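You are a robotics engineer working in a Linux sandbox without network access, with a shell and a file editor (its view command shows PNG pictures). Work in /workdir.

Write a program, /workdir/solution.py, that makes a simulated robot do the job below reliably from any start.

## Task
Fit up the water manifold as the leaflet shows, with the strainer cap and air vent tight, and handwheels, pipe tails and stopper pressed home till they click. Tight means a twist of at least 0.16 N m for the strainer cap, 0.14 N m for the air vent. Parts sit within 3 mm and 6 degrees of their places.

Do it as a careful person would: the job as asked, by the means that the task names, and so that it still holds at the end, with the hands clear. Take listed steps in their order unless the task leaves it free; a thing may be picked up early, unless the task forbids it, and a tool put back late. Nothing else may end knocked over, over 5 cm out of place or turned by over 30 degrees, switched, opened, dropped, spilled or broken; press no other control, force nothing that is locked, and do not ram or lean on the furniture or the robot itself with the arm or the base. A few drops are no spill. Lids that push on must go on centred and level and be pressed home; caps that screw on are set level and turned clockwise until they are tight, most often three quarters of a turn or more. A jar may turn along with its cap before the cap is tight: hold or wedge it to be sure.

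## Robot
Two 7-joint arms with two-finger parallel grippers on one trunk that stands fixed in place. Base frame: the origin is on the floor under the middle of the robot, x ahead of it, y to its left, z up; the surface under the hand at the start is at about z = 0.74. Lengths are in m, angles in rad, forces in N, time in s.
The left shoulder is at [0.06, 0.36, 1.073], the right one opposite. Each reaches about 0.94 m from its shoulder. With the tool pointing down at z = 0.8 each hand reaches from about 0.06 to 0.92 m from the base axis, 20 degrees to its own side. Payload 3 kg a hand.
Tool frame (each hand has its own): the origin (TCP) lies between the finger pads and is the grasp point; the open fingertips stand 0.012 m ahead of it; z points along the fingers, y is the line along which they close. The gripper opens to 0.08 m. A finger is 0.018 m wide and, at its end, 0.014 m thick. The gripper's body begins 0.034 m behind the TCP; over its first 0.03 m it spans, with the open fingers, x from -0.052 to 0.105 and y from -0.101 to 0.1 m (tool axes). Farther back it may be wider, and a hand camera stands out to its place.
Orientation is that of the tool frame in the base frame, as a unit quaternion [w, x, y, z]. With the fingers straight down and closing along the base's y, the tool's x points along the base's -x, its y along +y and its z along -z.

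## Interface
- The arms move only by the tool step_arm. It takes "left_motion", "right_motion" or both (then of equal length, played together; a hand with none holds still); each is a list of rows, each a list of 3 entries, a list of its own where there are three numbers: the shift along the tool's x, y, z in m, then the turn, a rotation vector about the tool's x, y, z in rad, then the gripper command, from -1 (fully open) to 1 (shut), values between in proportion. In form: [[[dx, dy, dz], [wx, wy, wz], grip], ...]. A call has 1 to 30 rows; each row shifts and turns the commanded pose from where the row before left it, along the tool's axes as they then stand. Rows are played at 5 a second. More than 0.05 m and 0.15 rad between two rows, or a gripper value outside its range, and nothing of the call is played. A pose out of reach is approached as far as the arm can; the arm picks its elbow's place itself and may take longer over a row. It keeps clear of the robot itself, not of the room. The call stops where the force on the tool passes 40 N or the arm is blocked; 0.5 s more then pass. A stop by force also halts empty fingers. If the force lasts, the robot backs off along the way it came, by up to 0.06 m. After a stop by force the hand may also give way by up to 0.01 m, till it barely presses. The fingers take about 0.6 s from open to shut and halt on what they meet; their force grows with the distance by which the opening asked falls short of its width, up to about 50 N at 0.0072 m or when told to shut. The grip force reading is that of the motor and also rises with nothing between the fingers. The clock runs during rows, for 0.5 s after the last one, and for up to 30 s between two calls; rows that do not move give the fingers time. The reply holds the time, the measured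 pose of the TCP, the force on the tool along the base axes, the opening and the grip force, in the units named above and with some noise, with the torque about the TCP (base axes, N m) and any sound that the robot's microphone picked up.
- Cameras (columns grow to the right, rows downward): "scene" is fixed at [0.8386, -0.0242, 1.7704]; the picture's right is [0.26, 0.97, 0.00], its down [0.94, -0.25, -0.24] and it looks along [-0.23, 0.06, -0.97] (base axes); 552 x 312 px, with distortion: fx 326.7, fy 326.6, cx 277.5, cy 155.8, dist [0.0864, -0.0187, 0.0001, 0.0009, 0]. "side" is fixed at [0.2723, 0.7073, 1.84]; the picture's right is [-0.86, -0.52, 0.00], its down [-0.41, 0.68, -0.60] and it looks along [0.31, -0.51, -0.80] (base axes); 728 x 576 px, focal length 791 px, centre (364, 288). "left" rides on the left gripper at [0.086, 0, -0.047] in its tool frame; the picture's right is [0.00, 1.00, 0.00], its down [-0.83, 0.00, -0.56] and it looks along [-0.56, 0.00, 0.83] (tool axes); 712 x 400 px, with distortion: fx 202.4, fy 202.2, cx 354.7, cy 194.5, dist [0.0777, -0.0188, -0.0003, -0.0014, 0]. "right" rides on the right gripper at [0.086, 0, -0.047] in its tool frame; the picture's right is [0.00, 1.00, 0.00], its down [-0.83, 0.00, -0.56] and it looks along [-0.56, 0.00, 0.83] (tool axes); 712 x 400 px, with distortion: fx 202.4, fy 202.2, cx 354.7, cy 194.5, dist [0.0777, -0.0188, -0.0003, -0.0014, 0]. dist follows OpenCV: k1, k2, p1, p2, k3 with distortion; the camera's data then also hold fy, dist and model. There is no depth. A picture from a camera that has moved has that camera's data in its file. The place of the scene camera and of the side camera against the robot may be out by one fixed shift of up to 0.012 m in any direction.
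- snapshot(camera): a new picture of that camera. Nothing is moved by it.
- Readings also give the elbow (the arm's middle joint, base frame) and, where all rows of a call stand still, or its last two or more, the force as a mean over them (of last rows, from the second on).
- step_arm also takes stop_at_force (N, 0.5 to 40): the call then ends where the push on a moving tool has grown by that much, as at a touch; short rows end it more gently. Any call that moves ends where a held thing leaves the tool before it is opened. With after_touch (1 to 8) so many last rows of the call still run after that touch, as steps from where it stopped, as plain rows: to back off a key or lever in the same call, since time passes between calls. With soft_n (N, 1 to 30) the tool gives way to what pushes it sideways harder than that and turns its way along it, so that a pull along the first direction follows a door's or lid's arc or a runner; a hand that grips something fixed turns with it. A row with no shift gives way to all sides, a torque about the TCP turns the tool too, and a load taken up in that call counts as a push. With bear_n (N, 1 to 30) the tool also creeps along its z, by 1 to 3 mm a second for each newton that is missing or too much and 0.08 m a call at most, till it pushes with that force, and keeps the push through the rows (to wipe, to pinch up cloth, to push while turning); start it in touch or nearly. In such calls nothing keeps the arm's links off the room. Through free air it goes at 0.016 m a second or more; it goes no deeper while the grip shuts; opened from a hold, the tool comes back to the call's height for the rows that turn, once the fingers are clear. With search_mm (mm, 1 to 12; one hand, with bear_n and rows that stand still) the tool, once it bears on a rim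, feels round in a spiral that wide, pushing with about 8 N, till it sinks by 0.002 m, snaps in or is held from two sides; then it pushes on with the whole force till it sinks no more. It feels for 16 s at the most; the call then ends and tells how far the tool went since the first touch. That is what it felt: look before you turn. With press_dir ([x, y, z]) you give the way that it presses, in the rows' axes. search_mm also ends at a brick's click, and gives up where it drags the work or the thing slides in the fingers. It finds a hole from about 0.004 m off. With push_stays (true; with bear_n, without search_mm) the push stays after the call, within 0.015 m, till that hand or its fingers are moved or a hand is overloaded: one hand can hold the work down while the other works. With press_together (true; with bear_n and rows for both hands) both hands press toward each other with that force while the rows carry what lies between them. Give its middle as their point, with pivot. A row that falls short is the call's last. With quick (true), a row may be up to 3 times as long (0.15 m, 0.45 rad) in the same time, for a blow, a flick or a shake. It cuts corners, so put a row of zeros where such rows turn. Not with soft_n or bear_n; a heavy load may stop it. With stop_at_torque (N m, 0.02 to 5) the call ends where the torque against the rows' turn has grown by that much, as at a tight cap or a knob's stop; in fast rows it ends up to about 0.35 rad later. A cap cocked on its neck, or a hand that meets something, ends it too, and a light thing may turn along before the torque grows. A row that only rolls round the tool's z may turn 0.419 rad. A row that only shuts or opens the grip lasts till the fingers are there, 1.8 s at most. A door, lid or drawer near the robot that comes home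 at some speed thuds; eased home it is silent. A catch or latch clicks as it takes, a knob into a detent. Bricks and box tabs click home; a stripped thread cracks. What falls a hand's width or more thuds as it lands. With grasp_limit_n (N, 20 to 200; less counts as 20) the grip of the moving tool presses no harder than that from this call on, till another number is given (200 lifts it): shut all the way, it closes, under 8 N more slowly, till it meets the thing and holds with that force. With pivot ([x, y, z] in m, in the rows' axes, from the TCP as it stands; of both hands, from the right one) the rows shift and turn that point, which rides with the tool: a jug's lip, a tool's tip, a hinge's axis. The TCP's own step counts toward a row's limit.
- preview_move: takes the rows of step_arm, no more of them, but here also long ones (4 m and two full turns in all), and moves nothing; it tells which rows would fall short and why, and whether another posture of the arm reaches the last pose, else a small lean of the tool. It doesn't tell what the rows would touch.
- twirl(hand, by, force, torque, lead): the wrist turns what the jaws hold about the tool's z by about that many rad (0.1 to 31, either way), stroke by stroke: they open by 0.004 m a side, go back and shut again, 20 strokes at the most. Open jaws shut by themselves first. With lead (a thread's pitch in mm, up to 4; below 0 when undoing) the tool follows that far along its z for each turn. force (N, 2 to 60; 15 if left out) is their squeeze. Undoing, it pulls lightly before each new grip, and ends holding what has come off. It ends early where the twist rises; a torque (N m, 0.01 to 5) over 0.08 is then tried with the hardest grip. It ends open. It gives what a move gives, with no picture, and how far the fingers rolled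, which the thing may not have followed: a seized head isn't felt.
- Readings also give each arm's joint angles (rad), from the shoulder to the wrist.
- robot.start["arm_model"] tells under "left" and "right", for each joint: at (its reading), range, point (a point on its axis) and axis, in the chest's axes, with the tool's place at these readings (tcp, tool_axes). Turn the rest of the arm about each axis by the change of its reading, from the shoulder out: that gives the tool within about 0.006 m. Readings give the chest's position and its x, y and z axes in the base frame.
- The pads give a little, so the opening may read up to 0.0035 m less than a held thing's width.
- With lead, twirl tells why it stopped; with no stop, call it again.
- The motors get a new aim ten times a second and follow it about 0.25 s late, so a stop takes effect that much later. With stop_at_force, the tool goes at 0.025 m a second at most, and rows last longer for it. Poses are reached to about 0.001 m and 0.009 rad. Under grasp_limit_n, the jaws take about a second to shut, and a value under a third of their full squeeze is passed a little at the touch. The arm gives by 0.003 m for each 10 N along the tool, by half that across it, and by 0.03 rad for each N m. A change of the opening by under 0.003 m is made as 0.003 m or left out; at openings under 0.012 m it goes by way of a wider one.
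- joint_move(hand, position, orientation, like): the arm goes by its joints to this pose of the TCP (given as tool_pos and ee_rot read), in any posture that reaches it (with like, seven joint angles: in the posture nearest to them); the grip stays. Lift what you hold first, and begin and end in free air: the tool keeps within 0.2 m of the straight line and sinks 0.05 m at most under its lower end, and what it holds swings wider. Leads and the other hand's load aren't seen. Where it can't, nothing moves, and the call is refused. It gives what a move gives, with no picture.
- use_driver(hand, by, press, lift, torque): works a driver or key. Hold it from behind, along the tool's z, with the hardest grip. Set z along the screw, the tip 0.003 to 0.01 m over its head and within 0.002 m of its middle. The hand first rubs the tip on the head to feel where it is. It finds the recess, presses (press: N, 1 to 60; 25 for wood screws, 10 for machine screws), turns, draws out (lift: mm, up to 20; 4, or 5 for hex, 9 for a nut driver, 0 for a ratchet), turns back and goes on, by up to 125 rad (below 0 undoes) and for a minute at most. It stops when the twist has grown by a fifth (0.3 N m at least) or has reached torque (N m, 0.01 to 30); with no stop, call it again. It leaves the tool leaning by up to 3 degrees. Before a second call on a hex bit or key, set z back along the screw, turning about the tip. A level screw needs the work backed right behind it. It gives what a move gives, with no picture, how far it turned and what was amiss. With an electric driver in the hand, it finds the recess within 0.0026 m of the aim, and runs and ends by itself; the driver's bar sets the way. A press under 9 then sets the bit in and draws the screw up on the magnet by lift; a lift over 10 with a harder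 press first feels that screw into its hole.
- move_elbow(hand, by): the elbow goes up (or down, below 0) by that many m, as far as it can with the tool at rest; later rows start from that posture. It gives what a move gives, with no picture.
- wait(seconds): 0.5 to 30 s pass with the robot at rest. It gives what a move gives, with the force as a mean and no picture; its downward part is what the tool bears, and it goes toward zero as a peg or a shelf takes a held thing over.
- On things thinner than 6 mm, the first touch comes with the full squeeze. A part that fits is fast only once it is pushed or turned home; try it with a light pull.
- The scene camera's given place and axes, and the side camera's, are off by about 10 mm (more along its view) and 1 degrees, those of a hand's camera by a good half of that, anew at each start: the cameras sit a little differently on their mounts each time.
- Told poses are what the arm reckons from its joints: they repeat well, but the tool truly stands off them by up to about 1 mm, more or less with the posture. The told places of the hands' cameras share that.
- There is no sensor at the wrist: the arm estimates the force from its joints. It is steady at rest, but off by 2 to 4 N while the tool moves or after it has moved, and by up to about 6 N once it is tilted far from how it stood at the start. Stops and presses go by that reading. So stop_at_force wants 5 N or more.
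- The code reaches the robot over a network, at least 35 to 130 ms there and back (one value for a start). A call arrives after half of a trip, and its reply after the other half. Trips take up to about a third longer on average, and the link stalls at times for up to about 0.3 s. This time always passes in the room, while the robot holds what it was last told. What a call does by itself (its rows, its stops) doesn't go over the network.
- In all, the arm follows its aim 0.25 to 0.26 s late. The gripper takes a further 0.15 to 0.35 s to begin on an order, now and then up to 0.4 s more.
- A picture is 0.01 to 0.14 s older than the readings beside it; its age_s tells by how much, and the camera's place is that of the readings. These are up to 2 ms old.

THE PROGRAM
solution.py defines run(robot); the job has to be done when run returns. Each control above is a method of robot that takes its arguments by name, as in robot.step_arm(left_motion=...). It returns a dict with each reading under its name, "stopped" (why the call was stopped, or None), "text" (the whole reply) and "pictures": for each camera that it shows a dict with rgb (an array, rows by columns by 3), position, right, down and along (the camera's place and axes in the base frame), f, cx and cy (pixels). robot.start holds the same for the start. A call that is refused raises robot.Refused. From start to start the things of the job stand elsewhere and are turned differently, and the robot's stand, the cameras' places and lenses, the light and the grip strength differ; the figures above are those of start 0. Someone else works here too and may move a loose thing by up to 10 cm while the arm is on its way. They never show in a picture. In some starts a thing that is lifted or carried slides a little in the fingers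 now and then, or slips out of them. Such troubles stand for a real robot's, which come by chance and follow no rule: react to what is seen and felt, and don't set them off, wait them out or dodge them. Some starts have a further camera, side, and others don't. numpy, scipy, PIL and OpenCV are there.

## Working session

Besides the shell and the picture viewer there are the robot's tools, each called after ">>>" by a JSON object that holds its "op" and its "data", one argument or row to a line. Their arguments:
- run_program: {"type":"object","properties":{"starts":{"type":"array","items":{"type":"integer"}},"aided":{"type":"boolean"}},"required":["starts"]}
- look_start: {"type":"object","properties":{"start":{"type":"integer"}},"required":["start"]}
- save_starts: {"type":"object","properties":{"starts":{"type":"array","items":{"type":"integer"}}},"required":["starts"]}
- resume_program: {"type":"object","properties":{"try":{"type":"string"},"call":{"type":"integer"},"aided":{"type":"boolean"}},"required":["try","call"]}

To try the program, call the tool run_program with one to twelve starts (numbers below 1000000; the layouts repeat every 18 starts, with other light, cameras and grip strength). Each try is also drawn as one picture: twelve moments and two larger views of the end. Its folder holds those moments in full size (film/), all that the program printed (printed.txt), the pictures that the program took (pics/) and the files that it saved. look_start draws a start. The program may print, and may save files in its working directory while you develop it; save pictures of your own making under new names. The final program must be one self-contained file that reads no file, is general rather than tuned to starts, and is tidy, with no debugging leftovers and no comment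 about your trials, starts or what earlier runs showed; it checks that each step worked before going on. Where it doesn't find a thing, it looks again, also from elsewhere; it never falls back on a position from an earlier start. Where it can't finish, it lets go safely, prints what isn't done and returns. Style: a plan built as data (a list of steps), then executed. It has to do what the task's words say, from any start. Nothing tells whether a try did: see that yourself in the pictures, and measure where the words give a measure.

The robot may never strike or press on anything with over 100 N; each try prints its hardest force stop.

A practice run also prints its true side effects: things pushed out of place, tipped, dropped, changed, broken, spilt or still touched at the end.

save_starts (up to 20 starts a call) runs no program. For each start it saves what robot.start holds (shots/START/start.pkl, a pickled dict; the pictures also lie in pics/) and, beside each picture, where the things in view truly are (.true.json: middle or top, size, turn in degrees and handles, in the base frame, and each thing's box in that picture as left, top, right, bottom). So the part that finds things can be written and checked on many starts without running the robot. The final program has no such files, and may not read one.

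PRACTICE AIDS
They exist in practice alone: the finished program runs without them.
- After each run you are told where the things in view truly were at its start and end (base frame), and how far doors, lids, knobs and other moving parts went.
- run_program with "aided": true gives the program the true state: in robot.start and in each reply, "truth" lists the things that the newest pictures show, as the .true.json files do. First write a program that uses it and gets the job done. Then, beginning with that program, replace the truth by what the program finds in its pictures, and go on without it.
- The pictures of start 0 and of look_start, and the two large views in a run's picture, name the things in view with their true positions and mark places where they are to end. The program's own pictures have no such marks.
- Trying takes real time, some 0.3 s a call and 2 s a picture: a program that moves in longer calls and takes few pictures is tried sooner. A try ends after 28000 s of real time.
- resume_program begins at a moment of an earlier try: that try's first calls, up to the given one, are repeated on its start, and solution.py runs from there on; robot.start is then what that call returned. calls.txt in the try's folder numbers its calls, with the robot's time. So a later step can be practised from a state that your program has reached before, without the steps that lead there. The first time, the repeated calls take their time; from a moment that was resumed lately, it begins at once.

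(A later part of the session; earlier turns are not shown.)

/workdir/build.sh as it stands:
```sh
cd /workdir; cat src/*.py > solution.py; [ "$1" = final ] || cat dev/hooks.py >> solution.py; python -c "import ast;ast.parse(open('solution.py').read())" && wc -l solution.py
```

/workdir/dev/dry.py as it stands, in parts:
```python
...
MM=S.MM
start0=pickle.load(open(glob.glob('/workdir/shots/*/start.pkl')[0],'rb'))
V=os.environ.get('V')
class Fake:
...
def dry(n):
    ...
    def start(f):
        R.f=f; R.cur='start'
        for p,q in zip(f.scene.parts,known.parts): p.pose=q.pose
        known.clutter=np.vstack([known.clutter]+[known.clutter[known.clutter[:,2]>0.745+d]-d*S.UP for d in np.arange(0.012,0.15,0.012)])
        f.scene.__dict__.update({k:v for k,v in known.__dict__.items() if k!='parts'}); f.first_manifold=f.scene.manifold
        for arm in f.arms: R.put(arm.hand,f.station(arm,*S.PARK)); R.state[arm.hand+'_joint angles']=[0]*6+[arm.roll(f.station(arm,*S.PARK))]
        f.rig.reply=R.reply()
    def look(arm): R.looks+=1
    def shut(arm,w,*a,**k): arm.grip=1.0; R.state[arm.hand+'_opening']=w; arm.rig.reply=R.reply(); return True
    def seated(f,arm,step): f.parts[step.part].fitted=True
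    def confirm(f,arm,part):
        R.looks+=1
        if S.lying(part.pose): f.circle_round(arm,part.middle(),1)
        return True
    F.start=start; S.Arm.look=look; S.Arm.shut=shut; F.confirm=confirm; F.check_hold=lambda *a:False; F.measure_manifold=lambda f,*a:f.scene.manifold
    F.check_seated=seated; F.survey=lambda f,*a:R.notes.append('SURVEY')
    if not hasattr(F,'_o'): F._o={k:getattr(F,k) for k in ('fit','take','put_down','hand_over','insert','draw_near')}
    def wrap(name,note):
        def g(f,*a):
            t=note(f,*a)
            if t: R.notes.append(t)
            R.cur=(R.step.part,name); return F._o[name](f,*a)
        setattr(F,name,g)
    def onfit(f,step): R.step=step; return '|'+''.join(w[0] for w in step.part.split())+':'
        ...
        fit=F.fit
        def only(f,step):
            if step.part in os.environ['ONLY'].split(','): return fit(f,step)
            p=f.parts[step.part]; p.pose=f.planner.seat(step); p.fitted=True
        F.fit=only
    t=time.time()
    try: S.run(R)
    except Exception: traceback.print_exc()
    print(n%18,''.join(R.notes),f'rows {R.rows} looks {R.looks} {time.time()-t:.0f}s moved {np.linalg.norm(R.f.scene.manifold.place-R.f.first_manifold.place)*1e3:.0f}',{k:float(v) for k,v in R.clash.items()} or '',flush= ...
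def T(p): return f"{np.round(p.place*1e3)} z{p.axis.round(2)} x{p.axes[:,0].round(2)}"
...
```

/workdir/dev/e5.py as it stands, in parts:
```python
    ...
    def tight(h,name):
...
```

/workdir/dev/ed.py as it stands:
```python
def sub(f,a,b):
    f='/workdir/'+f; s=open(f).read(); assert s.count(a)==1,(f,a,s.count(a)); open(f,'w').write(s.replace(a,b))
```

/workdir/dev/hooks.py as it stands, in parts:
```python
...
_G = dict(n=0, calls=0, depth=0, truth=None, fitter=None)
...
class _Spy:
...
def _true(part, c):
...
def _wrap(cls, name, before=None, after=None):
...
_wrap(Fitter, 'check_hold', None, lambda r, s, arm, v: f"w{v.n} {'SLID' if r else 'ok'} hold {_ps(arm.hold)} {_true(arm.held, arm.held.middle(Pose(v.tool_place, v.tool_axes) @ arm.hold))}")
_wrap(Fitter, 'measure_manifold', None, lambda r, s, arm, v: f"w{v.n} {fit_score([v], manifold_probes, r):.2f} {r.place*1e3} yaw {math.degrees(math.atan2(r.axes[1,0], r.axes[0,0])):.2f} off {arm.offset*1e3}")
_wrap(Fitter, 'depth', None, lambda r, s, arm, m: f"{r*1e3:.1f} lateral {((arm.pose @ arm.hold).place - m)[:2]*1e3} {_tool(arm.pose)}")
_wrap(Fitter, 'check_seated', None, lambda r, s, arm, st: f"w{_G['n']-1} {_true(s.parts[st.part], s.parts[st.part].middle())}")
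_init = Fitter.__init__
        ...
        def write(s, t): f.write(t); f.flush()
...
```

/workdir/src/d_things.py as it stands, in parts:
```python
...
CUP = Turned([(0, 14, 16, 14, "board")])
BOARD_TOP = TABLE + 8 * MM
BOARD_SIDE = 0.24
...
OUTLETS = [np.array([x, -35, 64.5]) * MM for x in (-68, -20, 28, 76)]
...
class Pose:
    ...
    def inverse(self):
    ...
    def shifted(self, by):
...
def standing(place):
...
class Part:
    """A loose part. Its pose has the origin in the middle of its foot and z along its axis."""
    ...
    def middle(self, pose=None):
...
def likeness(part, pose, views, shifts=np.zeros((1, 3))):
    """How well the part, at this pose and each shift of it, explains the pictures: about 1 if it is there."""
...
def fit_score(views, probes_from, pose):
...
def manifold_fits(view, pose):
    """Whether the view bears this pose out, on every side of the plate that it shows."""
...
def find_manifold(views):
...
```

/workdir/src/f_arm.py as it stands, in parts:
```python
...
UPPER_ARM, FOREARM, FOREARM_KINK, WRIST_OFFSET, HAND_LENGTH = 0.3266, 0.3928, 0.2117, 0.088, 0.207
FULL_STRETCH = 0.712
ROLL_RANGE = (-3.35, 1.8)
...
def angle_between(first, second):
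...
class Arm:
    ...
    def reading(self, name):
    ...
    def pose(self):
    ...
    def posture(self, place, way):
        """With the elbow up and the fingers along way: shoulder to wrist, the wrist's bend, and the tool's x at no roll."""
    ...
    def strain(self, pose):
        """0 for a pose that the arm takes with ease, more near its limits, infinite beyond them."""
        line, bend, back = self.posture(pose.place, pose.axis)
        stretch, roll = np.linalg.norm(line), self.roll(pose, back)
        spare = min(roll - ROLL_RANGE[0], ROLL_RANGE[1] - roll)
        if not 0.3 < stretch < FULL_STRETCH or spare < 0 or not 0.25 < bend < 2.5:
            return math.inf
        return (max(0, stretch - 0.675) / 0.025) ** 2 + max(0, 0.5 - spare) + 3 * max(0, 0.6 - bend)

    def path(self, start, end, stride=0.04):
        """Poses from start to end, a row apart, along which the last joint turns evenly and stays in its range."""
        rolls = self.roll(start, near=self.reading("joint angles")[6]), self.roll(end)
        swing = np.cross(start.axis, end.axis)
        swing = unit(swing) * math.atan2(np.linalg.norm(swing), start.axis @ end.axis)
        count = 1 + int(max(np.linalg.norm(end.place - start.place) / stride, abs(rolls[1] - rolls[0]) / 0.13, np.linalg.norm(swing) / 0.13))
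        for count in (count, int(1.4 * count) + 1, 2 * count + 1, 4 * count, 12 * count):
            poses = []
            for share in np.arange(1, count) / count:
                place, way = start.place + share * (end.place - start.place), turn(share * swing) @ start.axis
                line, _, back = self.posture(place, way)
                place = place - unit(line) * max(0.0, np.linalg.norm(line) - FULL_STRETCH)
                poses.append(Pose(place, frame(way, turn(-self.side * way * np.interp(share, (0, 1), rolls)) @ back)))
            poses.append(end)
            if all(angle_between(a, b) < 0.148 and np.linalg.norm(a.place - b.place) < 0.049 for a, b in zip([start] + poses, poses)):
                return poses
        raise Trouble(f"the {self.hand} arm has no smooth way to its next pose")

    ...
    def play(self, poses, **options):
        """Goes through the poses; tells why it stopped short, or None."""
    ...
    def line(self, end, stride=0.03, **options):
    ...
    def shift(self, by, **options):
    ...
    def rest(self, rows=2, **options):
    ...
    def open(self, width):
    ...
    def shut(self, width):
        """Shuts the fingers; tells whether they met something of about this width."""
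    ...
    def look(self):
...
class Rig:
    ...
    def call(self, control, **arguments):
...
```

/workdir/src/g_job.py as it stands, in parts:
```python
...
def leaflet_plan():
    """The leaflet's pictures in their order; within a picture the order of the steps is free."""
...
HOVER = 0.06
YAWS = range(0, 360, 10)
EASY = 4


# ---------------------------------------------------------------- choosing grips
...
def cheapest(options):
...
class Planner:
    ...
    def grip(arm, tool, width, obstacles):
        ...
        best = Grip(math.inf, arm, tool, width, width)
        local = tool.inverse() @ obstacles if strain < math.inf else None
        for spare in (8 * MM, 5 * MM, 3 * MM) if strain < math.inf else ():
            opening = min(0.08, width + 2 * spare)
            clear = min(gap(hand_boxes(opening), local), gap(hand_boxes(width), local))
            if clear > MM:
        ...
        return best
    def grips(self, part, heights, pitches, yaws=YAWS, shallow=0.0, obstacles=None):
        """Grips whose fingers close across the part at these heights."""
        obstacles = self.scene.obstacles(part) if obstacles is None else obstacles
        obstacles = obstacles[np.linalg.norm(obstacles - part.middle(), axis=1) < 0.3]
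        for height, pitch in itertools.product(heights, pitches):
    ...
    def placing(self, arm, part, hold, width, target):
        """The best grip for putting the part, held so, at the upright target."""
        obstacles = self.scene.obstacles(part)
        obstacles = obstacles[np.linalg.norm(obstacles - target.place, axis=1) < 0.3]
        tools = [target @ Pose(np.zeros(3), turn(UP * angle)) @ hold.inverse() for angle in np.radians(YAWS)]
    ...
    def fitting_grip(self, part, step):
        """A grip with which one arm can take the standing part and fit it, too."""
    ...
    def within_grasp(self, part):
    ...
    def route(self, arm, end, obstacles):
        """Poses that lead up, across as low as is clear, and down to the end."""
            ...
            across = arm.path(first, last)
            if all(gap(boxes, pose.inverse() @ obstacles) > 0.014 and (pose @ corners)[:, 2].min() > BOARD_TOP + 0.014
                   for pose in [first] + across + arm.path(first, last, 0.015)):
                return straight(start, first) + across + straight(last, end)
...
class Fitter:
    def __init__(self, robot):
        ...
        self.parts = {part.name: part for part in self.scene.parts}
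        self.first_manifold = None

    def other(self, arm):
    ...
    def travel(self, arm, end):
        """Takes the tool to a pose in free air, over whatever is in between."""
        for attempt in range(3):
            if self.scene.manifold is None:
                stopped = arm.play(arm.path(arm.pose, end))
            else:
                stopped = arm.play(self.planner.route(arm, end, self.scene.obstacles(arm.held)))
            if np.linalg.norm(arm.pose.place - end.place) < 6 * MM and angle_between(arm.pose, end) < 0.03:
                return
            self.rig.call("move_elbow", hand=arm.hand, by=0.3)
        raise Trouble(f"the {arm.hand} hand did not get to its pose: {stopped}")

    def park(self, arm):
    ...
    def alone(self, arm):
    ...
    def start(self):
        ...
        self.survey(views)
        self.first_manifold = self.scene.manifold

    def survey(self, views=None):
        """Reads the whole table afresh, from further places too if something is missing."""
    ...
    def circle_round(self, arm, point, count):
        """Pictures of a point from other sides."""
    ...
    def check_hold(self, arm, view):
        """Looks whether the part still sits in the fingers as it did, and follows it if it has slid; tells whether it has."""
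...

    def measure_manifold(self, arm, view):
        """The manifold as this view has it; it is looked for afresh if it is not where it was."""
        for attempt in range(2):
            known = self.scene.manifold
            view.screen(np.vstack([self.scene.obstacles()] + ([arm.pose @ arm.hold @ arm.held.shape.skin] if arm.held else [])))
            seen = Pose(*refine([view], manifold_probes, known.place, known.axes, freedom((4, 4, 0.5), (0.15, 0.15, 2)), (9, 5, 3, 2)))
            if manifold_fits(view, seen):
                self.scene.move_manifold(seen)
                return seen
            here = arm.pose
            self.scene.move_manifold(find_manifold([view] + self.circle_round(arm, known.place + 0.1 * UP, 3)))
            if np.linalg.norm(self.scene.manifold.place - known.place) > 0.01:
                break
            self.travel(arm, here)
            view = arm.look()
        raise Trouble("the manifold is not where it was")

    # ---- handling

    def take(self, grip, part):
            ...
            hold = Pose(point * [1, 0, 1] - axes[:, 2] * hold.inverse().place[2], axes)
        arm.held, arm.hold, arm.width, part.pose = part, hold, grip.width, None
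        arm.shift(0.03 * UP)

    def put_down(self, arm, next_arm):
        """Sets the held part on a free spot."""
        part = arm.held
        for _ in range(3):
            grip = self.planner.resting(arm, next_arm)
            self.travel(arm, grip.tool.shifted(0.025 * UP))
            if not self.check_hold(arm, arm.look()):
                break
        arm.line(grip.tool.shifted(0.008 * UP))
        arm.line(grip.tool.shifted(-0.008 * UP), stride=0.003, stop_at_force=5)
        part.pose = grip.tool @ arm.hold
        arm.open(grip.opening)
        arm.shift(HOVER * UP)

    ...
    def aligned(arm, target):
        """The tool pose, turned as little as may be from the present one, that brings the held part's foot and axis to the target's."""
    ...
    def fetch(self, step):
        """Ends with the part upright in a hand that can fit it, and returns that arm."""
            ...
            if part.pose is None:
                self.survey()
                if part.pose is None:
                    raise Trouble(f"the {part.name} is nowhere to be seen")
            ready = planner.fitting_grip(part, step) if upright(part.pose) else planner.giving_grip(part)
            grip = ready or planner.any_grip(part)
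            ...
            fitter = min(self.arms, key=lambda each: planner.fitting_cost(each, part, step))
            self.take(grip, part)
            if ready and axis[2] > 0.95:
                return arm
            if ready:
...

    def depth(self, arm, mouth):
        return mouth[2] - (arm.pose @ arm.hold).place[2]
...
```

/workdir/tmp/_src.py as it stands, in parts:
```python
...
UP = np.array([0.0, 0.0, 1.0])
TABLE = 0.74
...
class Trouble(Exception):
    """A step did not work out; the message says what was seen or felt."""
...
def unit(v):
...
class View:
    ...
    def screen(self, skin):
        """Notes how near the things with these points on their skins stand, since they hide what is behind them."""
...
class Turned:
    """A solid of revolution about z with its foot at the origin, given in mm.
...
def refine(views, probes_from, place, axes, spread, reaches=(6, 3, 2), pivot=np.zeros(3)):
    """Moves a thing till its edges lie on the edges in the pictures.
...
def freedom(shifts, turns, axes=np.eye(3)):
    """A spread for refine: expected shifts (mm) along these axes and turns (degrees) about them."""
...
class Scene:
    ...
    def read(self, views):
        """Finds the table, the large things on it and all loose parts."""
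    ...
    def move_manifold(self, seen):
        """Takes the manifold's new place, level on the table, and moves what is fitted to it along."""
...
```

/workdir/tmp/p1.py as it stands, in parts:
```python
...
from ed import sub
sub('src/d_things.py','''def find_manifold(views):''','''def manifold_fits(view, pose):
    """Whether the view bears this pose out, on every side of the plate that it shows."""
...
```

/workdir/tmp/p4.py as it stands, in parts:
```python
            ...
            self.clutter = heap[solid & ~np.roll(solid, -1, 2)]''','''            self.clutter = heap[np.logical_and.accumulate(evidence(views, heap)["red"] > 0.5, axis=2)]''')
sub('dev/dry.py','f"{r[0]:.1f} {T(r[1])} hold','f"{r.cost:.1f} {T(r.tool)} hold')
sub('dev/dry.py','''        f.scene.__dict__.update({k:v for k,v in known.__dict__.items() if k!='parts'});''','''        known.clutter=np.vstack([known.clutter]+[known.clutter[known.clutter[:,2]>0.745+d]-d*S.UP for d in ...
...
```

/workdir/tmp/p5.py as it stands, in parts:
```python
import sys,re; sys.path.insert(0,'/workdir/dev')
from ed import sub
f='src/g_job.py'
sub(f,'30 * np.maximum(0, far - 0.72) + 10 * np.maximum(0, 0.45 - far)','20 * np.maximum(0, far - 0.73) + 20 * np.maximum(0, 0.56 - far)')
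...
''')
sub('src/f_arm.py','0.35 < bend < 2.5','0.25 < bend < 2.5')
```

```bash
cd /workdir && cat > tmp/p6.py <<'EOF'
import sys,re; sys.path.insert(0,'/workdir/dev')
from ed import sub
f='src/g_job.py'
sub('src/f_arm.py','0.25 < bend < 2.5','0.2 < bend < 2.5')
sub('src/f_arm.py','FULL_STRETCH = 0.712','FULL_STRETCH = 0.715')
sub('src/f_arm.py','''    def path(self, start''','''    def wrist_clears(self, pose, obstacles):
        over = obstacles - (self.shoulder + self.posture(pose.place, pose.axis)[0])
        return not np.any((over[:, 2] > -0.075) & (np.hypot(over[:, 0], over[:, 1]) < 0.14))

    def path(self, start''')
sub(f,'''        local = tool.inverse() @ obstacles if strain < math.inf else None
        for spare in (8 * MM, 5 * MM, 3 * MM) if strain < math.inf else ():
''','''        if strain == math.inf or not arm.wrist_clears(tool, obstacles):
            return best
        local = tool.inverse() @ obstacles
        for spare in (8 * MM, 5 * MM, 3 * MM):
''')
sub(f,'''(pose @ corners)[:, 2].min() > BOARD_TOP + 0.014
                   for pose''','''(pose @ corners)[:, 2].min() > BOARD_TOP + 0.014
                   and arm.wrist_clears(pose, obstacles) for pose''')
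sub(f,"obstacles = obstacles[np.linalg.norm(obstacles - part.middle(), axis=1) < 0.3]","obstacles = obstacles[np.linalg.norm(obstacles - part.middle(), axis=1) < 0.38]")
sub(f,"obstacles = obstacles[np.linalg.norm(obstacles - target.place, axis=1) < 0.3]","obstacles = obstacles[np.linalg.norm(obstacles - target.place, axis=1) < 0.38]")
s=open('/workdir/'+f).read()
a=s.index('    def measure_manifold(self, arm, view):'); b=s.index('    # ---- handling')
s=s[:a]+'''    def measure_manifold(self, arm, view):
        """Takes the manifold's place from this view, or from further ones if it is not where it was; tells whether this view did."""
        known = self.scene.manifold
        view.screen(np.vstack([self.scene.obstacles()] + ([arm.pose @ arm.hold @ arm.held.shape.skin] if arm.held else [])))
        seen = Pose(*refine([view], manifold_probes, known.place, known.axes, freedom((4, 4, 0.5), (0.15, 0.15, 2)), (9, 5, 3, 2)))
        if manifold_fits(view, seen):
            self.scene.move_manifold(seen)
            return True
        view.screen(np.zeros((0, 3)))
        views = [view] + self.circle_round(arm, known.place + 0.1 * UP, 3)
        seen = find_manifold(views)
        if fit_score(views, manifold_probes, seen) < 0.4:
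            raise Trouble("the manifold is not where it was")
        self.scene.move_manifold(seen)
        return False

'''+s[b:]
a=s.index('    def depth(self, arm, mouth):')
s=s[:a]+'''    def depth(self, arm, step):
        return (self.scene.manifold @ step.mouth - (arm.pose @ arm.hold).place)[2]

    def insert(self, arm, step):
        """Lowers the held part into its seat, feeling for it if it lands on the rim; returns the grip there."""
        part = arm.held
        for _ in range(5):
            grip = self.planner.placing(arm, part, arm.hold, arm.width, self.planner.seat(step).shifted(2 * MM * UP))
            if not grip:
                raise Trouble(f"the hand has no room to fit the {part.name}")
            self.travel(arm, grip.tool.shifted(UP * (step.home + 0.014)))
            view = arm.look()
            self.check_hold(arm, view)
            if not self.measure_manifold(arm, view):
                continue
            tool = self.aligned(arm, standing(self.scene.manifold @ step.mouth))
            if angle_between(tool, arm.pose) > 0.06 or np.linalg.norm((tool.place - arm.pose.place)[:2]) > 0.008:
                continue
            arm.line(tool.shifted(6 * MM * UP))
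            arm.line(tool.shifted(2 * MM * UP))
            arm.line(tool.shifted(-UP * (step.home + 2 * MM)), stride=0.003, stop_at_force=6)
            if self.depth(arm, step) < min(step.entered / 2, step.entered - 1.5 * MM):
                arm.rest(bear_n=8, search_mm=3, press_dir=(-UP @ arm.pose.axes).tolist())
                if step.entered > 0.01:
                    arm.shift(-UP * max(MM, step.home + 2 * MM - self.depth(arm, step)), stride=0.003, stop_at_force=6)
            if self.depth(arm, step) > 0.65 * step.entered:
                return grip
            arm.shift(UP * (max(0.0, self.depth(arm, step)) + 0.016))
        raise Trouble(f"the {part.name} did not find its seat")

    def regrip(self, step):
        """Takes hold of a part that was left in its seat; returns the grip."""
        part = self.parts[step.part]
        grip = self.planner.fitting_grip(replace(part, pose=self.planner.seat(step)), step)
        if grip:
            self.alone(grip.arm)
            grip.arm.open(0.08)
            self.travel(grip.arm, grip.tool.shifted(0.05 * UP))
            grip = self.see_in_seat(grip.arm, step) is not None and self.planner.fitting_grip(part, step)
        if not grip:
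            raise Trouble(f"the {part.name} is nowhere to be seen")
        self.alone(grip.arm)
        self.take(grip, part)
        return grip

    def press_home(self, arm, step):
        """Presses till the part clicks, or else holds against a light pull."""
        heard = len(self.rig.sounds)
        for force in (25, 36):
            arm.shift(-UP * (0.014 + max(0.0, step.home - self.depth(arm, step))), stride=0.002, stop_at_force=force)
            if any("snap" in sound or "click" in sound for sound in self.rig.sounds[heard:]):
                return
        arm.shift(UP * max(0.0, arm.reading("contact_force")[2]) * 0.3 * MM)
        if not arm.shift(5 * MM * UP, stride=0.0005, stop_at_force=8):
            raise Trouble(f"the {arm.held.name} did not click")
        arm.shift(-2 * MM * UP)

    def screw_tight(self, arm, step):
        """Turns the part clockwise till the twist rises well over what counts as tight."""
        part = arm.held
        part.pose, arm.held = arm.pose @ arm.hold, None
        for _ in range(3):
            reply = self.rig.call("twirl", hand=arm.hand, by=31, force=20, torque=2 * step.twist, lead=1.5)
            arm.grip = 1 - arm.opening / 0.04
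            if reply["stopped"]:
                break
        if "torque" not in (reply["stopped"] or ""):
            raise Trouble(f"the {part.name} did not come tight: {reply['stopped']}")

    def draw_near(self, step):
        """Slides the manifold a little toward an arm if neither can reach a screwed seat from straight above."""
        seat = self.scene.manifold @ step.mouth
        toward = min(((arm.shoulder - seat) * [1, 1, 0] for arm in self.arms), key=np.linalg.norm)
        if np.linalg.norm(toward) < 0.792:
            return
        by = unit(toward) * min(np.linalg.norm(toward) - 0.782, 0.04 - np.linalg.norm(self.drawn))
        options = []
        for outlet in OUTLETS:
            handle = Part("outlet", OUTLET, "brass", standing(self.scene.manifold @ (outlet - UP * OUTLET.length)))
            obstacles = self.scene.obstacles()
            obstacles = obstacles[np.linalg.norm((obstacles - handle.pose.place)[:, :2], axis=1) > OUTLET.radius + 1.5 * MM]
            options += [replace(grip, cost=grip.cost + 5 * np.linalg.norm(outlet - step.mouth))
                        for grip in self.planner.grips(handle, [OUTLET.length], (0, 10, 20), obstacles=obstacles)]
        grip = cheapest(options)
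        if not grip:
            raise Trouble("the manifold is out of reach")
        arm, handle = grip.arm, self.scene.manifold.inverse() @ grip.tool
        self.alone(arm)
        arm.open(grip.opening)
        self.travel(arm, grip.tool.shifted(0.04 * UP))
        if not self.measure_manifold(arm, arm.look()) or arm.line(self.scene.manifold @ handle, stop_at_force=9) or not arm.shut(grip.width):
            raise Trouble("the fingers did not get hold of the manifold")
        before = arm.pose.place
        arm.shift(by, stride=0.005, stop_at_force=30)
        self.drawn += arm.pose.place - before
        self.scene.move_manifold(self.scene.manifold.shifted(arm.pose.place - before))
        arm.open(grip.opening)
        arm.shift(HOVER * UP)
        self.measure_manifold(arm, arm.look())

    def see_in_seat(self, arm, step):
        """Looks for the part in its seat; tells how far it stands above its place, or None if it is not there."""
        part, views = self.parts[step.part], [arm.look()]
        for more in (0, 2):
            views += self.circle_round(arm, self.planner.seat(step).place + UP * part.shape.length, more)
            self.measure_manifold(arm, views[-1])
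            for view in views:
                view.screen(self.scene.obstacles(part))
            seat, rises = self.planner.seat(step), np.arange(0, step.home, 2 * MM)[:, None] * UP
            seen = seat.shifted(rises[np.argmax(likeness(part, seat, views, rises) - 5 * rises[:, 2])])
            seen = Pose(*refine(views, part.probes, seen.place, seen.axes, freedom((0.5, 0.5, 4), (1, 1, 0)), (6, 3, 2)))
            rise = (seen.place - seat.place)[2] if likeness(part, seen, views)[0] > 0.15 else None
            if rise is not None and abs(rise) < SEATED:
                break
        part.pose = None if rise is None else seat.shifted(rise * UP)
        return rise

    def fit(self, step):
        part = self.parts[step.part]
        if step.means == "screw":
            self.draw_near(step)
        grip = self.insert(self.fetch(step), step) if part.pose else self.regrip(step)
        arm = grip.arm
        if step.means == "press":
            self.press_home(arm, step)
        elif step.means == "screw":
            self.screw_tight(arm, step)
        arm.open(grip.opening)
        part.pose = self.planner.seat(step)
        arm.shift(0.05 * UP)
        arm.open(0.08)
        rise = self.see_in_seat(arm, step)
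        if rise is None or rise > SEATED:
            raise Trouble(f"the {part.name} is not seen at its place")
        part.pose, part.fitted = self.planner.seat(step), True

    def work_through(self, steps):
        """Does these steps, the easy ones first; after a setback it reads the table afresh and tries again."""
        setbacks = 0
        while steps := [step for step in steps if not self.parts[step.part].fitted]:
            step = next((step for step in steps if self.planner.within_grasp(self.parts[step.part])), steps[setbacks % len(steps)])
            try:
                self.fit(step)
            except Trouble as trouble:
                setbacks += 1
                if setbacks > 5:
                    raise
                print(f"Fitting the {step.part}: {trouble}; trying again.")
                self.let_go()
                self.survey()

    def let_go(self):
        """Puts down what the hands hold, and lifts them clear."""
        for arm in self.arms:
            if arm.held:
                try:
                    arm.shift(0.03 * UP)
                    self.alone(arm)
                    self.put_down(arm, arm)
                except Trouble:
                    if arm.held:
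                        arm.shift(UP * (TABLE - arm.pose.place[2]), stop_at_force=6)
            if arm.pose.place[2] < 0.9:
                arm.open(arm.opening + 0.008)
                arm.shift(0.05 * UP)

    def stand_back(self):
        self.let_go()
        for arm in self.arms:
            self.park(arm)


def run(robot):
    fitter, plan = Fitter(robot), leaflet_plan()
    try:
        try:
            fitter.start()
            for steps in plan:
                fitter.work_through(steps)
        finally:
            fitter.stand_back()
    except Trouble as trouble:
        print(f"Stopping: {trouble}.")
    missing = [part.name for part in fitter.scene.parts if not part.fitted]
    print("Not fitted: " + ", ".join(missing) + "." if missing else "The manifold is fitted up.")
'''
open('/workdir/'+f,'w').write(s)
sub(f,'        self.first_manifold = None\n','        self.drawn = np.zeros(3)\n')
sub(f,'        self.first_manifold = self.scene.manifold\n','')
sub(f,'EASY = 4\n','EASY = 4\nSEATED = 2.5 * MM\n')
sub('src/d_things.py','BOARD_TOP = TABLE','OUTLET = Turned([(0, 12.5, 16, 12.5, "brass")])\nBOARD_TOP = TABLE')
sub(f,'''        for attempt in range(3):
            if self.scene.manifold is None:
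                stopped = arm.play(arm.path(arm.pose, end))
            else:
                stopped = arm.play(self.planner.route(arm, end, self.scene.obstacles(arm.held)))
            if np.linalg.norm(arm.pose.place - end.place) < 6 * MM and angle_between(arm.pose, end) < 0.03:
                return
            self.rig.call("move_elbow", hand=arm.hand, by=0.3)
        raise Trouble(f"the {arm.hand} hand did not get to its pose: {stopped}")
''','''        for _ in range(3):
            known = self.scene.leaflet is not None
            stopped = arm.play(self.planner.route(arm, end, self.scene.obstacles(arm.held)) if known else arm.path(arm.pose, end))
            if np.linalg.norm(arm.pose.place - end.place) < 6 * MM and angle_between(arm.pose, end) < 0.03:
                return
            if stopped and ("force" in stopped or "outside" in stopped):
                break
            self.rig.call("move_elbow", hand=arm.hand, by=0.3)
        raise Trouble(f"the {arm.hand} hand did not get to its pose ({stopped})")
''')
sub(f,'''grip.width, None
        arm.shift(0.03 * UP)
''','''grip.width, None
''')
sub(f,'''            self.take(grip, part)
            if ready and''','''            self.take(grip, part)
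            arm.shift(0.03 * UP)
            if ready and''')
sub(f,'''                self.survey()
                if part.pose is None:
                    raise Trouble(f"the {part.name} is nowhere to be seen")
''','''                raise Trouble(f"the {part.name} is no longer where it was")
''')
sub('dev/dry.py',"; f.first_manifold=f.scene.manifold","")
sub('dev/dry.py',"np.linalg.norm(R.f.scene.manifold.place-R.f.first_manifold.place)","np.linalg.norm(R.f.drawn)")
sub('dev/dry.py',"    def seated(f,arm,step): f.parts[step.part].fitted=True\n","")
sub('dev/dry.py',"F.measure_manifold=lambda f,*a:f.scene.manifold","F.measure_manifold=lambda f,*a:True")
sub('dev/dry.py',"F.check_seated=seated","F.see_in_seat=lambda *a:0.0")
h='dev/hooks.py'
sub(h,'''f"w{v.n} {fit_score([v], manifold_probes, r):.2f} {r.place*1e3} yaw {math.degrees(math.atan2(r.axes[1,0], r.axes[0,0])):.2f} off {arm.offset*1e3}")''',
 '''f"w{v.n} {'' if r else 'REFOUND'} {fit_score([v], manifold_probes, (m := s.scene.manifold)):.2f} {m.place[:2]*1e3} yaw {math.degrees(math.atan2(m.axes[1,0], m.axes[0,0])):.2f} off {arm.offset*1e3}")''')
sub(h,'''lambda r, s, arm, m: f"{r*1e3:.1f} lateral {((arm.pose @ arm.hold).place - m)[:2]*1e3}''','''lambda r, s, arm, st: f"{r*1e3:.1f} lateral {((arm.pose @ arm.hold).place - s.scene.manifold @ st.mouth)[:2]*1e3}''')
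sub(h,'''_wrap(Fitter, 'check_seated', None, lambda r, s, arm, st: f"w{_G['n']-1} {_true(s.parts[st.part], s.parts[st.part].middle())}")''',
 '''_wrap(Fitter, 'see_in_seat', None, lambda r, s, arm, st: f"w{_G['n']-1} " + ('NOT SEEN' if r is None else f"rise {r*1e3:.1f} {_true(s.parts[st.part], s.parts[st.part].middle())}"))
_wrap(Fitter, 'regrip', lambda s, st: '')''')
EOF
python tmp/p6.py; cd dev; export OMP_NUM_THREADS=1; (python dry.py 35 18 > ../tmp/o1 2>&1 &  python dry.py 29 32 > ../tmp/o2 2>&1; wait); cat /workdir/tmp/o1 /workdir/tmp/o2 | grep -v "fitted up" | uniq | cut -c1-330
```

```text
17 |s:L20|sc:LpR|av:LpLhpL|gh:L|yh:L20|bh:L|bh:L40(7)pL|bpt:R|gpt:R|s:RpR8hpL|ypt:R rows 1457 looks 42 133s moved 33 {(('strainer cap', 'draw_near'), 'hand'): -6.2, (('air vent', 'draw_near'), 'reach'): 1.0}
0 |s:L30(4)|sc:LpR|av:L2hpL|bh:L20|gh:L10|yh:L|bh:L|bpt:R10|gpt:R19|s:R9hpL10|ypt:R20 rows 1277 looks 32 69s moved 0 
11 |s:L|sc:L|av:L40(6)pL1hpR|bh:R10|gh:L10|yh:L20|bh:L20|bpt:R1|gpt:R|s:R1hpR|ypt:R rows 1141 looks 33 78s moved 0 
14 |s:L|sc:L|av:LpLhpR|bh:L20|gh:L|bh:L10|yh:L50(6)pLhpR|bpt:R2|gpt:R|s:R12hpR|ypt:R1 rows 1353 looks 38 96s moved 0 
```

```bash
cd /workdir && bash build.sh
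```

```text
1820 solution.py
```

>>> {"op": "run_program", "data": {
  "starts": [36,37,39,43,47,50,52,53],
  "aided": true
}}

```text
start 36: the program ran to its end; ended at 1592 s after 685 calls; force stops 2, the hardest at 41 N; side effects: none; picture: runs/018_start36/film.png
truly, at the start (base frame, m): water manifold middle [0.77, -0.012, 0.776], turned 98.0 degrees; strainer middle [0.808, 0.264, 0.776], turned -117.0 degrees; strainer cap middle [0.731, 0.248, 0.763], turned -21.0 degrees; air vent middle [0.64, 0.331, 0.762], turned -91.0 degrees; handwheel middle [0.858, 0.231, 0.761], turned -133.0 degrees; pipe tail middle [0.755, -0.39, 0.798], turned -90.0 degrees; handwheel middle [0.723, 0.344, 0.761], turned 88.0 degrees; pipe tail middle [0.675, -0.26, 0.798], turned -90.0 degrees; handwheel middle [0.653, 0.381, 0.761], turned -148.0 degrees; pipe tail middle [0.755, -0.26, 0.798], turned -90.0 degrees; handwheel middle [0.823, 0.32, 0.761], turned -47.0 degrees; blanking stopper middle [0.693, -0.358, 0.758], turned 12.0 degrees; pipe board middle [0.755, -0.32, 0.752], turned -90.0 degrees; valve parts board middle [0.755, 0.315, 0.744], turned -96.0 degrees
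truly, at the end (base frame, m): water manifold middle [0.77, -0.012, 0.776], turned 98.0 degrees; strainer middle [0.752, -0.136, 0.792], turned -109.0 degrees; strainer cap middle [0.751, -0.136, 0.812], turned 16.0 degrees; air vent middle [0.719, 0.107, 0.822], turned 91.0 degrees; handwheel middle [0.744, -0.084, 0.816], turned -155.0 degrees; pipe tail middle [0.814, -0.075, 0.834], turned -116.0 degrees; handwheel middle [0.738, -0.037, 0.816], turned 96.0 degrees; pipe tail middle [0.807, -0.028, 0.834], turned -19.0 degrees; handwheel middle [0.732, 0.011, 0.816], turned -150.0 degrees; pipe tail middle [0.755, -0.26, 0.798], turned -90.0 degrees; handwheel middle [0.726, 0.058, 0.816], turned -49.0 degrees; blanking stopper middle [0.767, 0.23, 0.768], turned -106.0 degrees; orange work t-shirt middle [0.712, -0.619, 0.784], its own corners (two of the hem, then the upper outer ends) [[0.72, -0.712, 0.743], [0.694, -0.608, 0.742], [0.841, -0.699, 0.752], [0.653, -0.687, 0.741]], the middle of its top edge [0.744, -0.508, 0.745], 12% lying open
Fitting the green pipe tail: the green pipe tail did not click; trying again.
Fitting the stopper: the stopper did not click; trying again.
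Fitting the stopper: the stopper did not click; trying again.
Fitting the stopper: the stopper did not click; trying again.
Fitting the stopper: the stopper did not click; trying again.
Stopping: the stopper did not click.
Not fitted: stopper, yellow pipe tail.

start 37: the program ran to its end; ended at 1396 s after 580 calls; force stops 4, the hardest at 43 N; side effects: none; picture: runs/018_start37/film.png
truly, at the start (base frame, m): water manifold middle [0.659, -0.146, 0.776], turned -9.0 degrees; strainer middle [0.734, 0.236, 0.776], turned -83.0 degrees; strainer cap middle [0.742, 0.166, 0.763], turned -83.0 degrees; air vent middle [0.807, 0.299, 0.754], turned 118.0 degrees; handwheel middle [0.584, -0.021, 0.753], turned 85.0 degrees; pipe tail middle [0.69, -0.498, 0.798], turned -94.0 degrees; handwheel middle [0.686, 0.218, 0.761], turned 26.0 degrees; pipe tail middle [0.62, -0.362, 0.798], turned -94.0 degrees; handwheel middle [0.739, 0.374, 0.753], turned -78.0 degrees; pipe tail middle [0.7, -0.368, 0.798], turned -94.0 degrees; handwheel middle [0.649, 0.147, 0.761], turned 102.0 degrees; blanking stopper middle [0.644, -0.466, 0.759], turned 24.0 degrees; valve parts board middle [0.677, 0.163, 0.744], turned -83.0 degrees; pipe board middle [0.695, -0.428, 0.752], turned -94.0 degrees
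truly, at the end (base frame, m): water manifold middle [0.659, -0.146, 0.776], turned -9.0 degrees; strainer middle [0.546, -0.093, 0.792], turned -85.0 degrees; strainer cap middle [0.546, -0.094, 0.812], turned -81.0 degrees; air vent middle [0.788, -0.13, 0.822], turned 75.0 degrees; handwheel middle [0.597, -0.101, 0.816], turned 56.0 degrees; pipe tail middle [0.427, -0.155, 0.79], turned 169.0 degrees; handwheel middle [0.645, -0.108, 0.816], turned 23.0 degrees; pipe tail middle [0.62, -0.362, 0.798], turned -94.0 degrees; handwheel middle [0.692, -0.116, 0.816], turned -50.0 degrees; pipe tail middle [0.7, -0.368, 0.798], turned -94.0 degrees; handwheel middle [0.74, -0.123, 0.816], turned 90.0 degrees; blanking stopper middle [0.645, -0.463, 0.759], turned 67.0 degrees; pipe board middle [0.695, -0.428, 0.752], turned -94.0 degrees; orange work t-shirt middle [0.662, -0.719, 0.784], its own corners (two of the hem, then the upper outer ends) [[0.67, -0.812, 0.743], [0.644, -0.708, 0.742], [0.791, -0.799, 0.752], [0.603, -0.787, 0.741]], the middle of its top edge [0.694, -0.608, 0.745], 12% lying open
Fitting the blue pipe tail: the right hand did not get to its pose (stopped in row 4 (right hand): the force on the tool passed its limit at 42 N (the readings 
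Fitting the blue pipe tail: the blue pipe tail did not click; trying again.
Fitting the blue pipe tail: the blue pipe tail did not click; trying again.
Fitting the blue pipe tail: the blue pipe tail did not click; trying again.
Fitting the blue pipe tail: the blue pipe tail did not click; trying again.
Stopping: the blue pipe tail did not click.
Not fitted: stopper, blue pipe tail, green pipe tail, yellow pipe tail.

start 39: the program ran to its end; ended at 627 s after 262 calls; force stops 0; side effects: none; picture: runs/018_start39/film.png
truly, at the start (base frame, m): water manifold middle [0.6, -0.013, 0.776], turned 161.0 degrees; strainer middle [0.693, 0.343, 0.776], turned -69.0 degrees; strainer cap middle [0.7, 0.28, 0.763], turned -14.0 degrees; air vent middle [0.753, 0.319, 0.762], turned 8.0 degrees; handwheel middle [0.597, 0.396, 0.761], turned -61.0 degrees; pipe tail middle [0.619, -0.407, 0.798], turned -102.0 degrees; handwheel middle [0.652, 0.359, 0.761], turned -89.0 degrees; pipe tail middle [0.568, -0.263, 0.798], turned -102.0 degrees; handwheel middle [0.867, 0.313, 0.753], turned -62.0 degrees; pipe tail middle [0.646, -0.28, 0.798], turned -102.0 degrees; handwheel middle [0.597, 0.285, 0.761], turned -34.0 degrees; blanking stopper middle [0.632, -0.32, 0.759], turned -17.0 degrees; pipe board middle [0.634, -0.339, 0.752], turned -102.0 degrees; valve parts board middle [0.663, 0.3, 0.744], turned -89.0 degrees; leaflet middle [0.92, -0.034, 0.873], turned -91.0 degrees
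truly, at the end (base frame, m): water manifold middle [0.6, -0.013, 0.776], turned 161.0 degrees; strainer middle [0.693, 0.343, 0.776], turned -69.0 degrees; strainer cap middle [0.7, 0.28, 0.763], turned -14.0 degrees; air vent middle [0.753, 0.319, 0.762], turned 8.0 degrees; handwheel middle [0.597, 0.396, 0.761], turned -61.0 degrees; pipe tail middle [0.619, -0.407, 0.798], turned -102.0 degrees; handwheel middle [0.652, 0.359, 0.761], turned -89.0 degrees; pipe tail middle [0.568, -0.263, 0.798], turned -102.0 degrees; handwheel middle [0.867, 0.313, 0.753], turned -62.0 degrees; pipe tail middle [0.646, -0.28, 0.798], turned -102.0 degrees; handwheel middle [0.597, 0.285, 0.761], turned -34.0 degrees; blanking stopper middle [0.632, -0.32, 0.759], turned -17.0 degrees; orange work t-shirt middle [0.612, -0.619, 0.784], its own corners (two of the hem, then the upper outer ends) [[0.62, -0.712, 0.743], [0.594, -0.608, 0.742], [0.741, -0.699, 0.752], [0.553, -0.687, 0.741]], the middle of its top edge [0.644, -0.508, 0.745], 12% lying open; pipe board middle [0.634, -0.339, 0.752], turned -102.0 degrees; valve parts board middle [0.663, 0.3, 0.744], turned -89.0 degrees
Fitting the strainer: the strainer is no longer where it was; trying again.
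Fitting the strainer: the strainer is no longer where it was; trying again.
Fitting the strainer: the strainer is no longer where it was; trying again.
Fitting the strainer: the strainer is no longer where it was; trying again.
Fitting the strainer: the strainer is no longer where it was; trying again.
Stopping: the strainer is no longer where it was.
Not fitted: strainer, strainer cap, air vent, stopper, blue handwheel, green handwheel, yellow handwheel, black handwheel, blue pipe tail, green pipe tail, yell

start 43: the program ran to its end; ended at 942 s after 360 calls; force stops 0; side effects: none; picture: runs/018_start43/film.png
truly, at the start (base frame, m): water manifold middle [0.691, -0.09, 0.776], turned -22.0 degrees; strainer middle [0.773, 0.275, 0.776], turned -157.0 degrees; strainer cap middle [0.785, 0.204, 0.763], turned 97.0 degrees; air vent middle [0.846, 0.25, 0.762], turned 130.0 degrees; handwheel middle [0.663, 0.089, 0.761], turned -9.0 degrees; pipe tail middle [0.738, -0.472, 0.798], turned -91.0 degrees; handwheel middle [0.69, 0.273, 0.761], turned -87.0 degrees; pipe tail middle [0.66, -0.341, 0.798], turned -91.0 degrees; handwheel middle [0.624, 0.236, 0.761], turned 55.0 degrees; pipe tail middle [0.74, -0.342, 0.798], turned -91.0 degrees; handwheel middle [0.695, 0.204, 0.761], turned -81.0 degrees; blanking stopper middle [0.715, -0.389, 0.758], turned 72.0 degrees; valve parts board middle [0.739, 0.216, 0.744], turned -81.0 degrees; pipe board middle [0.739, -0.402, 0.752], turned -91.0 degrees
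truly, at the end (base frame, m): water manifold middle [0.681, -0.095, 0.776], turned -25.0 degrees; strainer middle [0.587, -0.013, 0.792], turned -162.0 degrees; strainer cap middle [0.587, -0.012, 0.812], turned -47.0 degrees; air vent middle [0.809, -0.115, 0.822], turned 123.0 degrees; handwheel middle [0.634, -0.034, 0.816], turned -22.0 degrees; pipe tail middle [0.605, -0.098, 0.834], turned -35.0 degrees; handwheel middle [0.678, -0.054, 0.816], turned -88.0 degrees; pipe tail middle [0.648, -0.118, 0.834], turned -72.0 degrees; handwheel middle [0.721, -0.075, 0.816], turned 123.0 degrees; pipe tail middle [0.692, -0.138, 0.834], turned -92.0 degrees; handwheel middle [0.765, -0.095, 0.816], turned -32.0 degrees; blanking stopper middle [0.736, -0.158, 0.805], turned -108.0 degrees; orange work t-shirt middle [0.712, -0.668, 0.784], its own corners (two of the hem, then the upper outer ends) [[0.72, -0.762, 0.743], [0.694, -0.658, 0.742], [0.841, -0.749, 0.752], [0.653, -0.737, 0.741]], the middle of its top edge [0.744, -0.558, 0.745], 12% lying open; pipe board middle [0.739, -0.402, 0.752], turned -91.0 degrees
The manifold is fitted up.

start 47: the program ran to its end; ended at 1119 s after 425 calls; force stops 3, the hardest at 40 N; side effects: none; picture: runs/018_start47/film.png
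truly, at the start (base frame, m): water manifold middle [0.711, -0.053, 0.776], turned -91.0 degrees; strainer middle [0.77, 0.315, 0.776], turned -90.0 degrees; strainer cap middle [0.77, 0.245, 0.763], turned -90.0 degrees; air vent middle [0.869, 0.144, 0.754], turned 121.0 degrees; handwheel middle [0.61, 0.193, 0.761], turned -99.0 degrees; pipe tail middle [0.68, -0.484, 0.798], turned -96.0 degrees; handwheel middle [0.695, 0.31, 0.761], turned -90.0 degrees; pipe tail middle [0.614, -0.346, 0.798], turned -96.0 degrees; handwheel middle [0.668, 0.396, 0.753], turned -58.0 degrees; pipe tail middle [0.694, -0.355, 0.798], turned -96.0 degrees; handwheel middle [0.711, 0.233, 0.761], turned -167.0 degrees; blanking stopper middle [0.655, -0.413, 0.759], turned -85.0 degrees; valve parts board middle [0.705, 0.25, 0.744], turned -90.0 degrees; pipe board middle [0.687, -0.414, 0.752], turned -96.0 degrees
truly, at the end (base frame, m): water manifold middle [0.71, -0.051, 0.776], turned -90.0 degrees; strainer middle [0.745, 0.068, 0.792], turned -137.0 degrees; strainer cap middle [0.744, 0.069, 0.812], turned -124.0 degrees; air vent middle [0.745, -0.176, 0.822], turned 16.0 degrees; handwheel middle [0.745, 0.017, 0.816], turned -68.0 degrees; pipe tail middle [0.675, 0.017, 0.834], turned -98.0 degrees; handwheel middle [0.745, -0.031, 0.816], turned -61.0 degrees; pipe tail middle [0.675, -0.031, 0.834], turned -75.0 degrees; handwheel middle [0.745, -0.079, 0.816], turned -40.0 degrees; pipe tail middle [0.675, -0.079, 0.834], turned -107.0 degrees; handwheel middle [0.745, -0.127, 0.816], turned -129.0 degrees; blanking stopper middle [0.675, -0.127, 0.805], turned -99.0 degrees; orange work t-shirt middle [0.662, -0.669, 0.784], its own corners (two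 of the hem, then the upper outer ends) [[0.67, -0.762, 0.743], [0.644, -0.658, 0.742], [0.791, -0.749, 0.752], [0.603, -0.737, 0.741]], the middle of its top edge [0.694, -0.558, 0.745], 12% lying open; pipe board middle [0.688, -0.414, 0.752], turned -96.0 degrees
Fitting the air vent: the air vent is no longer between the fingers; trying again.
The manifold is fitted up.

start 50: the program ran to its end; ended at 1897 s after 796 calls; force stops 0; side effects: none; picture: runs/018_start50/film.png
truly, at the start (base frame, m): water manifold middle [0.628, -0.146, 0.776], turned -7.0 degrees; strainer middle [0.66, 0.216, 0.776], turned 170.0 degrees; strainer cap middle [0.709, 0.161, 0.763], turned -93.0 degrees; air vent middle [0.72, 0.352, 0.754], turned -44.0 degrees; handwheel middle [0.814, 0.035, 0.753], turned -26.0 degrees; pipe tail middle [0.664, -0.515, 0.798], turned -94.0 degrees; handwheel middle [0.66, 0.269, 0.761], turned 11.0 degrees; pipe tail middle [0.594, -0.379, 0.798], turned -94.0 degrees; handwheel middle [0.888, 0.123, 0.753], turned 171.0 degrees; pipe tail middle [0.674, -0.385, 0.798], turned -94.0 degrees; handwheel middle [0.765, 0.198, 0.761], turned 18.0 degrees; blanking stopper middle [0.714, -0.389, 0.759], turned -62.0 degrees; pipe board middle [0.669, -0.445, 0.752], turned -94.0 degrees; valve parts board middle [0.705, 0.2, 0.744], turned -90.0 degrees
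truly, at the end (base frame, m): water manifold middle [0.628, -0.145, 0.776], turned -7.0 degrees; strainer middle [0.513, -0.096, 0.792], turned 156.0 degrees; strainer cap middle [0.513, -0.095, 0.812], turned -95.0 degrees; air vent middle [0.756, -0.127, 0.822], turned 138.0 degrees; handwheel middle [0.565, -0.102, 0.816], turned 172.0 degrees; pipe tail middle [0.556, -0.171, 0.834], turned 62.0 degrees; handwheel middle [0.612, -0.108, 0.816], turned 9.0 degrees; pipe tail middle [0.604, -0.178, 0.834], turned -6.0 degrees; handwheel middle [0.66, -0.114, 0.816], turned -20.0 degrees; pipe tail middle [0.651, -0.184, 0.834], turned -98.0 degrees; handwheel middle [0.708, -0.12, 0.816], turned -53.0 degrees; blanking stopper middle [0.699, -0.19, 0.805], turned -75.0 degrees; pipe board middle [0.669, -0.445, 0.752], turned -94.0 degrees; orange work t-shirt middle [0.662, -0.719, 0.784], its own corners (two of the hem, then the upper outer ends) [[0.67, -0.812, 0.743], [0.644, -0.708, 0.742], [0.791, -0.799, 0.752], [0.603, -0.787, 0.741]], the middle of its top edge [0.694, -0.608, 0.745], 12% lying open
Fitting the air vent: the fingers met something on the way down to the air vent; trying again.
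Fitting the green handwheel: the green handwheel did not click; trying again.
Fitting the stopper: the stopper did not click; trying again.
Fitting the stopper: the stopper did not click; trying again.
Fitting the stopper: the stopper did not click; trying again.
Fitting the stopper: the stopper did not click; trying again.
Fitting the stopper: the stopper did not click; trying again.
The manifold is fitted up.

start 52: the program ran to its end; ended at 1761 s after 697 calls; force stops 2, the hardest at 43 N; side effects: none; picture: runs/018_start52/film.png
truly, at the start (base frame, m): water manifold middle [0.744, 0.002, 0.776], turned 92.0 degrees; strainer middle [0.745, 0.361, 0.776], turned 141.0 degrees; strainer cap middle [0.663, 0.236, 0.763], turned -63.0 degrees; air vent middle [0.714, 0.534, 0.754], turned 86.0 degrees; handwheel middle [0.592, 0.128, 0.753], turned 125.0 degrees; pipe tail middle [0.705, -0.39, 0.798], turned -90.0 degrees; handwheel middle [0.77, 0.281, 0.761], turned 21.0 degrees; pipe tail middle [0.625, -0.26, 0.798], turned -90.0 degrees; handwheel middle [0.882, 0.291, 0.753], turned 10.0 degrees; pipe tail middle [0.705, -0.26, 0.798], turned -90.0 degrees; handwheel middle [0.65, 0.306, 0.761], turned -73.0 degrees; blanking stopper middle [0.656, -0.329, 0.759], turned 52.0 degrees; valve parts board middle [0.705, 0.3, 0.744], turned -90.0 degrees; pipe board middle [0.705, -0.32, 0.752], turned -90.0 degrees
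truly, at the end (base frame, m): water manifold middle [0.74, 0.003, 0.776], turned 92.0 degrees; strainer middle [0.709, -0.118, 0.792], turned 19.0 degrees; strainer cap middle [0.709, -0.118, 0.812], turned -57.0 degrees; air vent middle [0.702, 0.127, 0.822], turned -99.0 degrees; handwheel middle [0.707, -0.066, 0.816], turned -178.0 degrees; pipe tail middle [0.777, -0.064, 0.834], turned -90.0 degrees; handwheel middle [0.706, -0.018, 0.816], turned -70.0 degrees; pipe tail middle [0.776, -0.016, 0.834], turned 145.0 degrees; handwheel middle [0.705, 0.03, 0.816], turned -72.0 degrees; pipe tail middle [0.775, 0.032, 0.834], turned -100.0 degrees; handwheel middle [0.703, 0.078, 0.816], turned -125.0 degrees; blanking stopper middle [0.773, 0.08, 0.805], turned -113.0 degrees; orange work t-shirt middle [0.662, -0.619, 0.784], its own corners (two of the hem, then the upper outer ends) [[0.67, -0.712, 0.743], [0.644, -0.608, 0.742], [0.791, -0.699, 0.752], [0.603, -0.687, 0.741]], the middle of its top edge [0.694, -0.508, 0.745], 12% lying open; pipe board middle [0.705, -0.32, 0.752], turned -90.0 degrees; valve parts board middle [0.705, 0.3, 0.744], turned -90.0 degrees
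Fitting the strainer: the strainer did not find its seat; trying again.
Fitting the green handwheel: the green handwheel did not click; trying again.
Fitting the yellow handwheel: the fingers shut at 30 mm on the yellow handwheel; trying again.
Fitting the green pipe tail: the green pipe tail did not click; trying again.
The manifold is fitted up.

start 53: the program ran to its end; ended at 1475 s after 567 calls; force stops 0; side effects: none; picture: runs/018_start53/film.png
truly, at the start (base frame, m): water manifold middle [0.693, 0.017, 0.776], turned 172.0 degrees; strainer middle [0.82, 0.415, 0.776], turned -90.0 degrees; strainer cap middle [0.82, 0.345, 0.763], turned -90.0 degrees; air vent middle [0.559, 0.277, 0.754], turned -129.0 degrees; handwheel middle [0.943, 0.292, 0.753], turned 149.0 degrees; pipe tail middle [0.714, -0.384, 0.798], turned -90.0 degrees; handwheel middle [0.824, 0.285, 0.761], turned -58.0 degrees; pipe tail middle [0.634, -0.254, 0.798], turned -90.0 degrees; handwheel middle [0.879, 0.506, 0.753], turned -165.0 degrees; pipe tail middle [0.714, -0.254, 0.798], turned -90.0 degrees; handwheel middle [0.692, 0.316, 0.761], turned 102.0 degrees; blanking stopper middle [0.773, -0.294, 0.759], turned 57.0 degrees; pipe board middle [0.714, -0.314, 0.752], turned -90.0 degrees; valve parts board middle [0.755, 0.35, 0.744], turned -90.0 degrees
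truly, at the end (base frame, m): water manifold middle [0.678, -0.002, 0.776], turned 174.0 degrees; strainer middle [0.794, -0.049, 0.792], turned -168.0 degrees; strainer cap middle [0.794, -0.049, 0.812], turned -81.0 degrees; air vent middle [0.55, -0.024, 0.822], turned 46.0 degrees; handwheel middle [0.742, -0.043, 0.816], turned 67.0 degrees; pipe tail middle [0.75, 0.026, 0.834], turned -46.0 degrees; handwheel middle [0.695, -0.039, 0.816], turned -60.0 degrees; pipe tail middle [0.702, 0.031, 0.834], turned -78.0 degrees; handwheel middle [0.647, -0.034, 0.816], turned -156.0 degrees; pipe tail middle [0.654, 0.036, 0.834], turned -92.0 degrees; handwheel middle [0.599, -0.029, 0.816], turned 100.0 degrees; blanking stopper middle [0.606, 0.041, 0.805], turned 6.0 degrees; orange work t-shirt middle [0.712, -0.569, 0.784], its own corners (two of the hem, then the upper outer ends) [[0.72, -0.662, 0.743], [0.694, -0.558, 0.742], [0.841, -0.649, 0.752], [0.653, -0.637, 0.741]], the middle of its top edge [0.744, -0.458, 0.745], 12% lying open; pipe board middle [0.714, -0.314, 0.752], turned -90.0 degrees
Fitting the green pipe tail: the green pipe tail did not find its seat; trying again.
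Fitting the yellow pipe tail: the yellow pipe tail did not click; trying again.
The manifold is fitted up.
```

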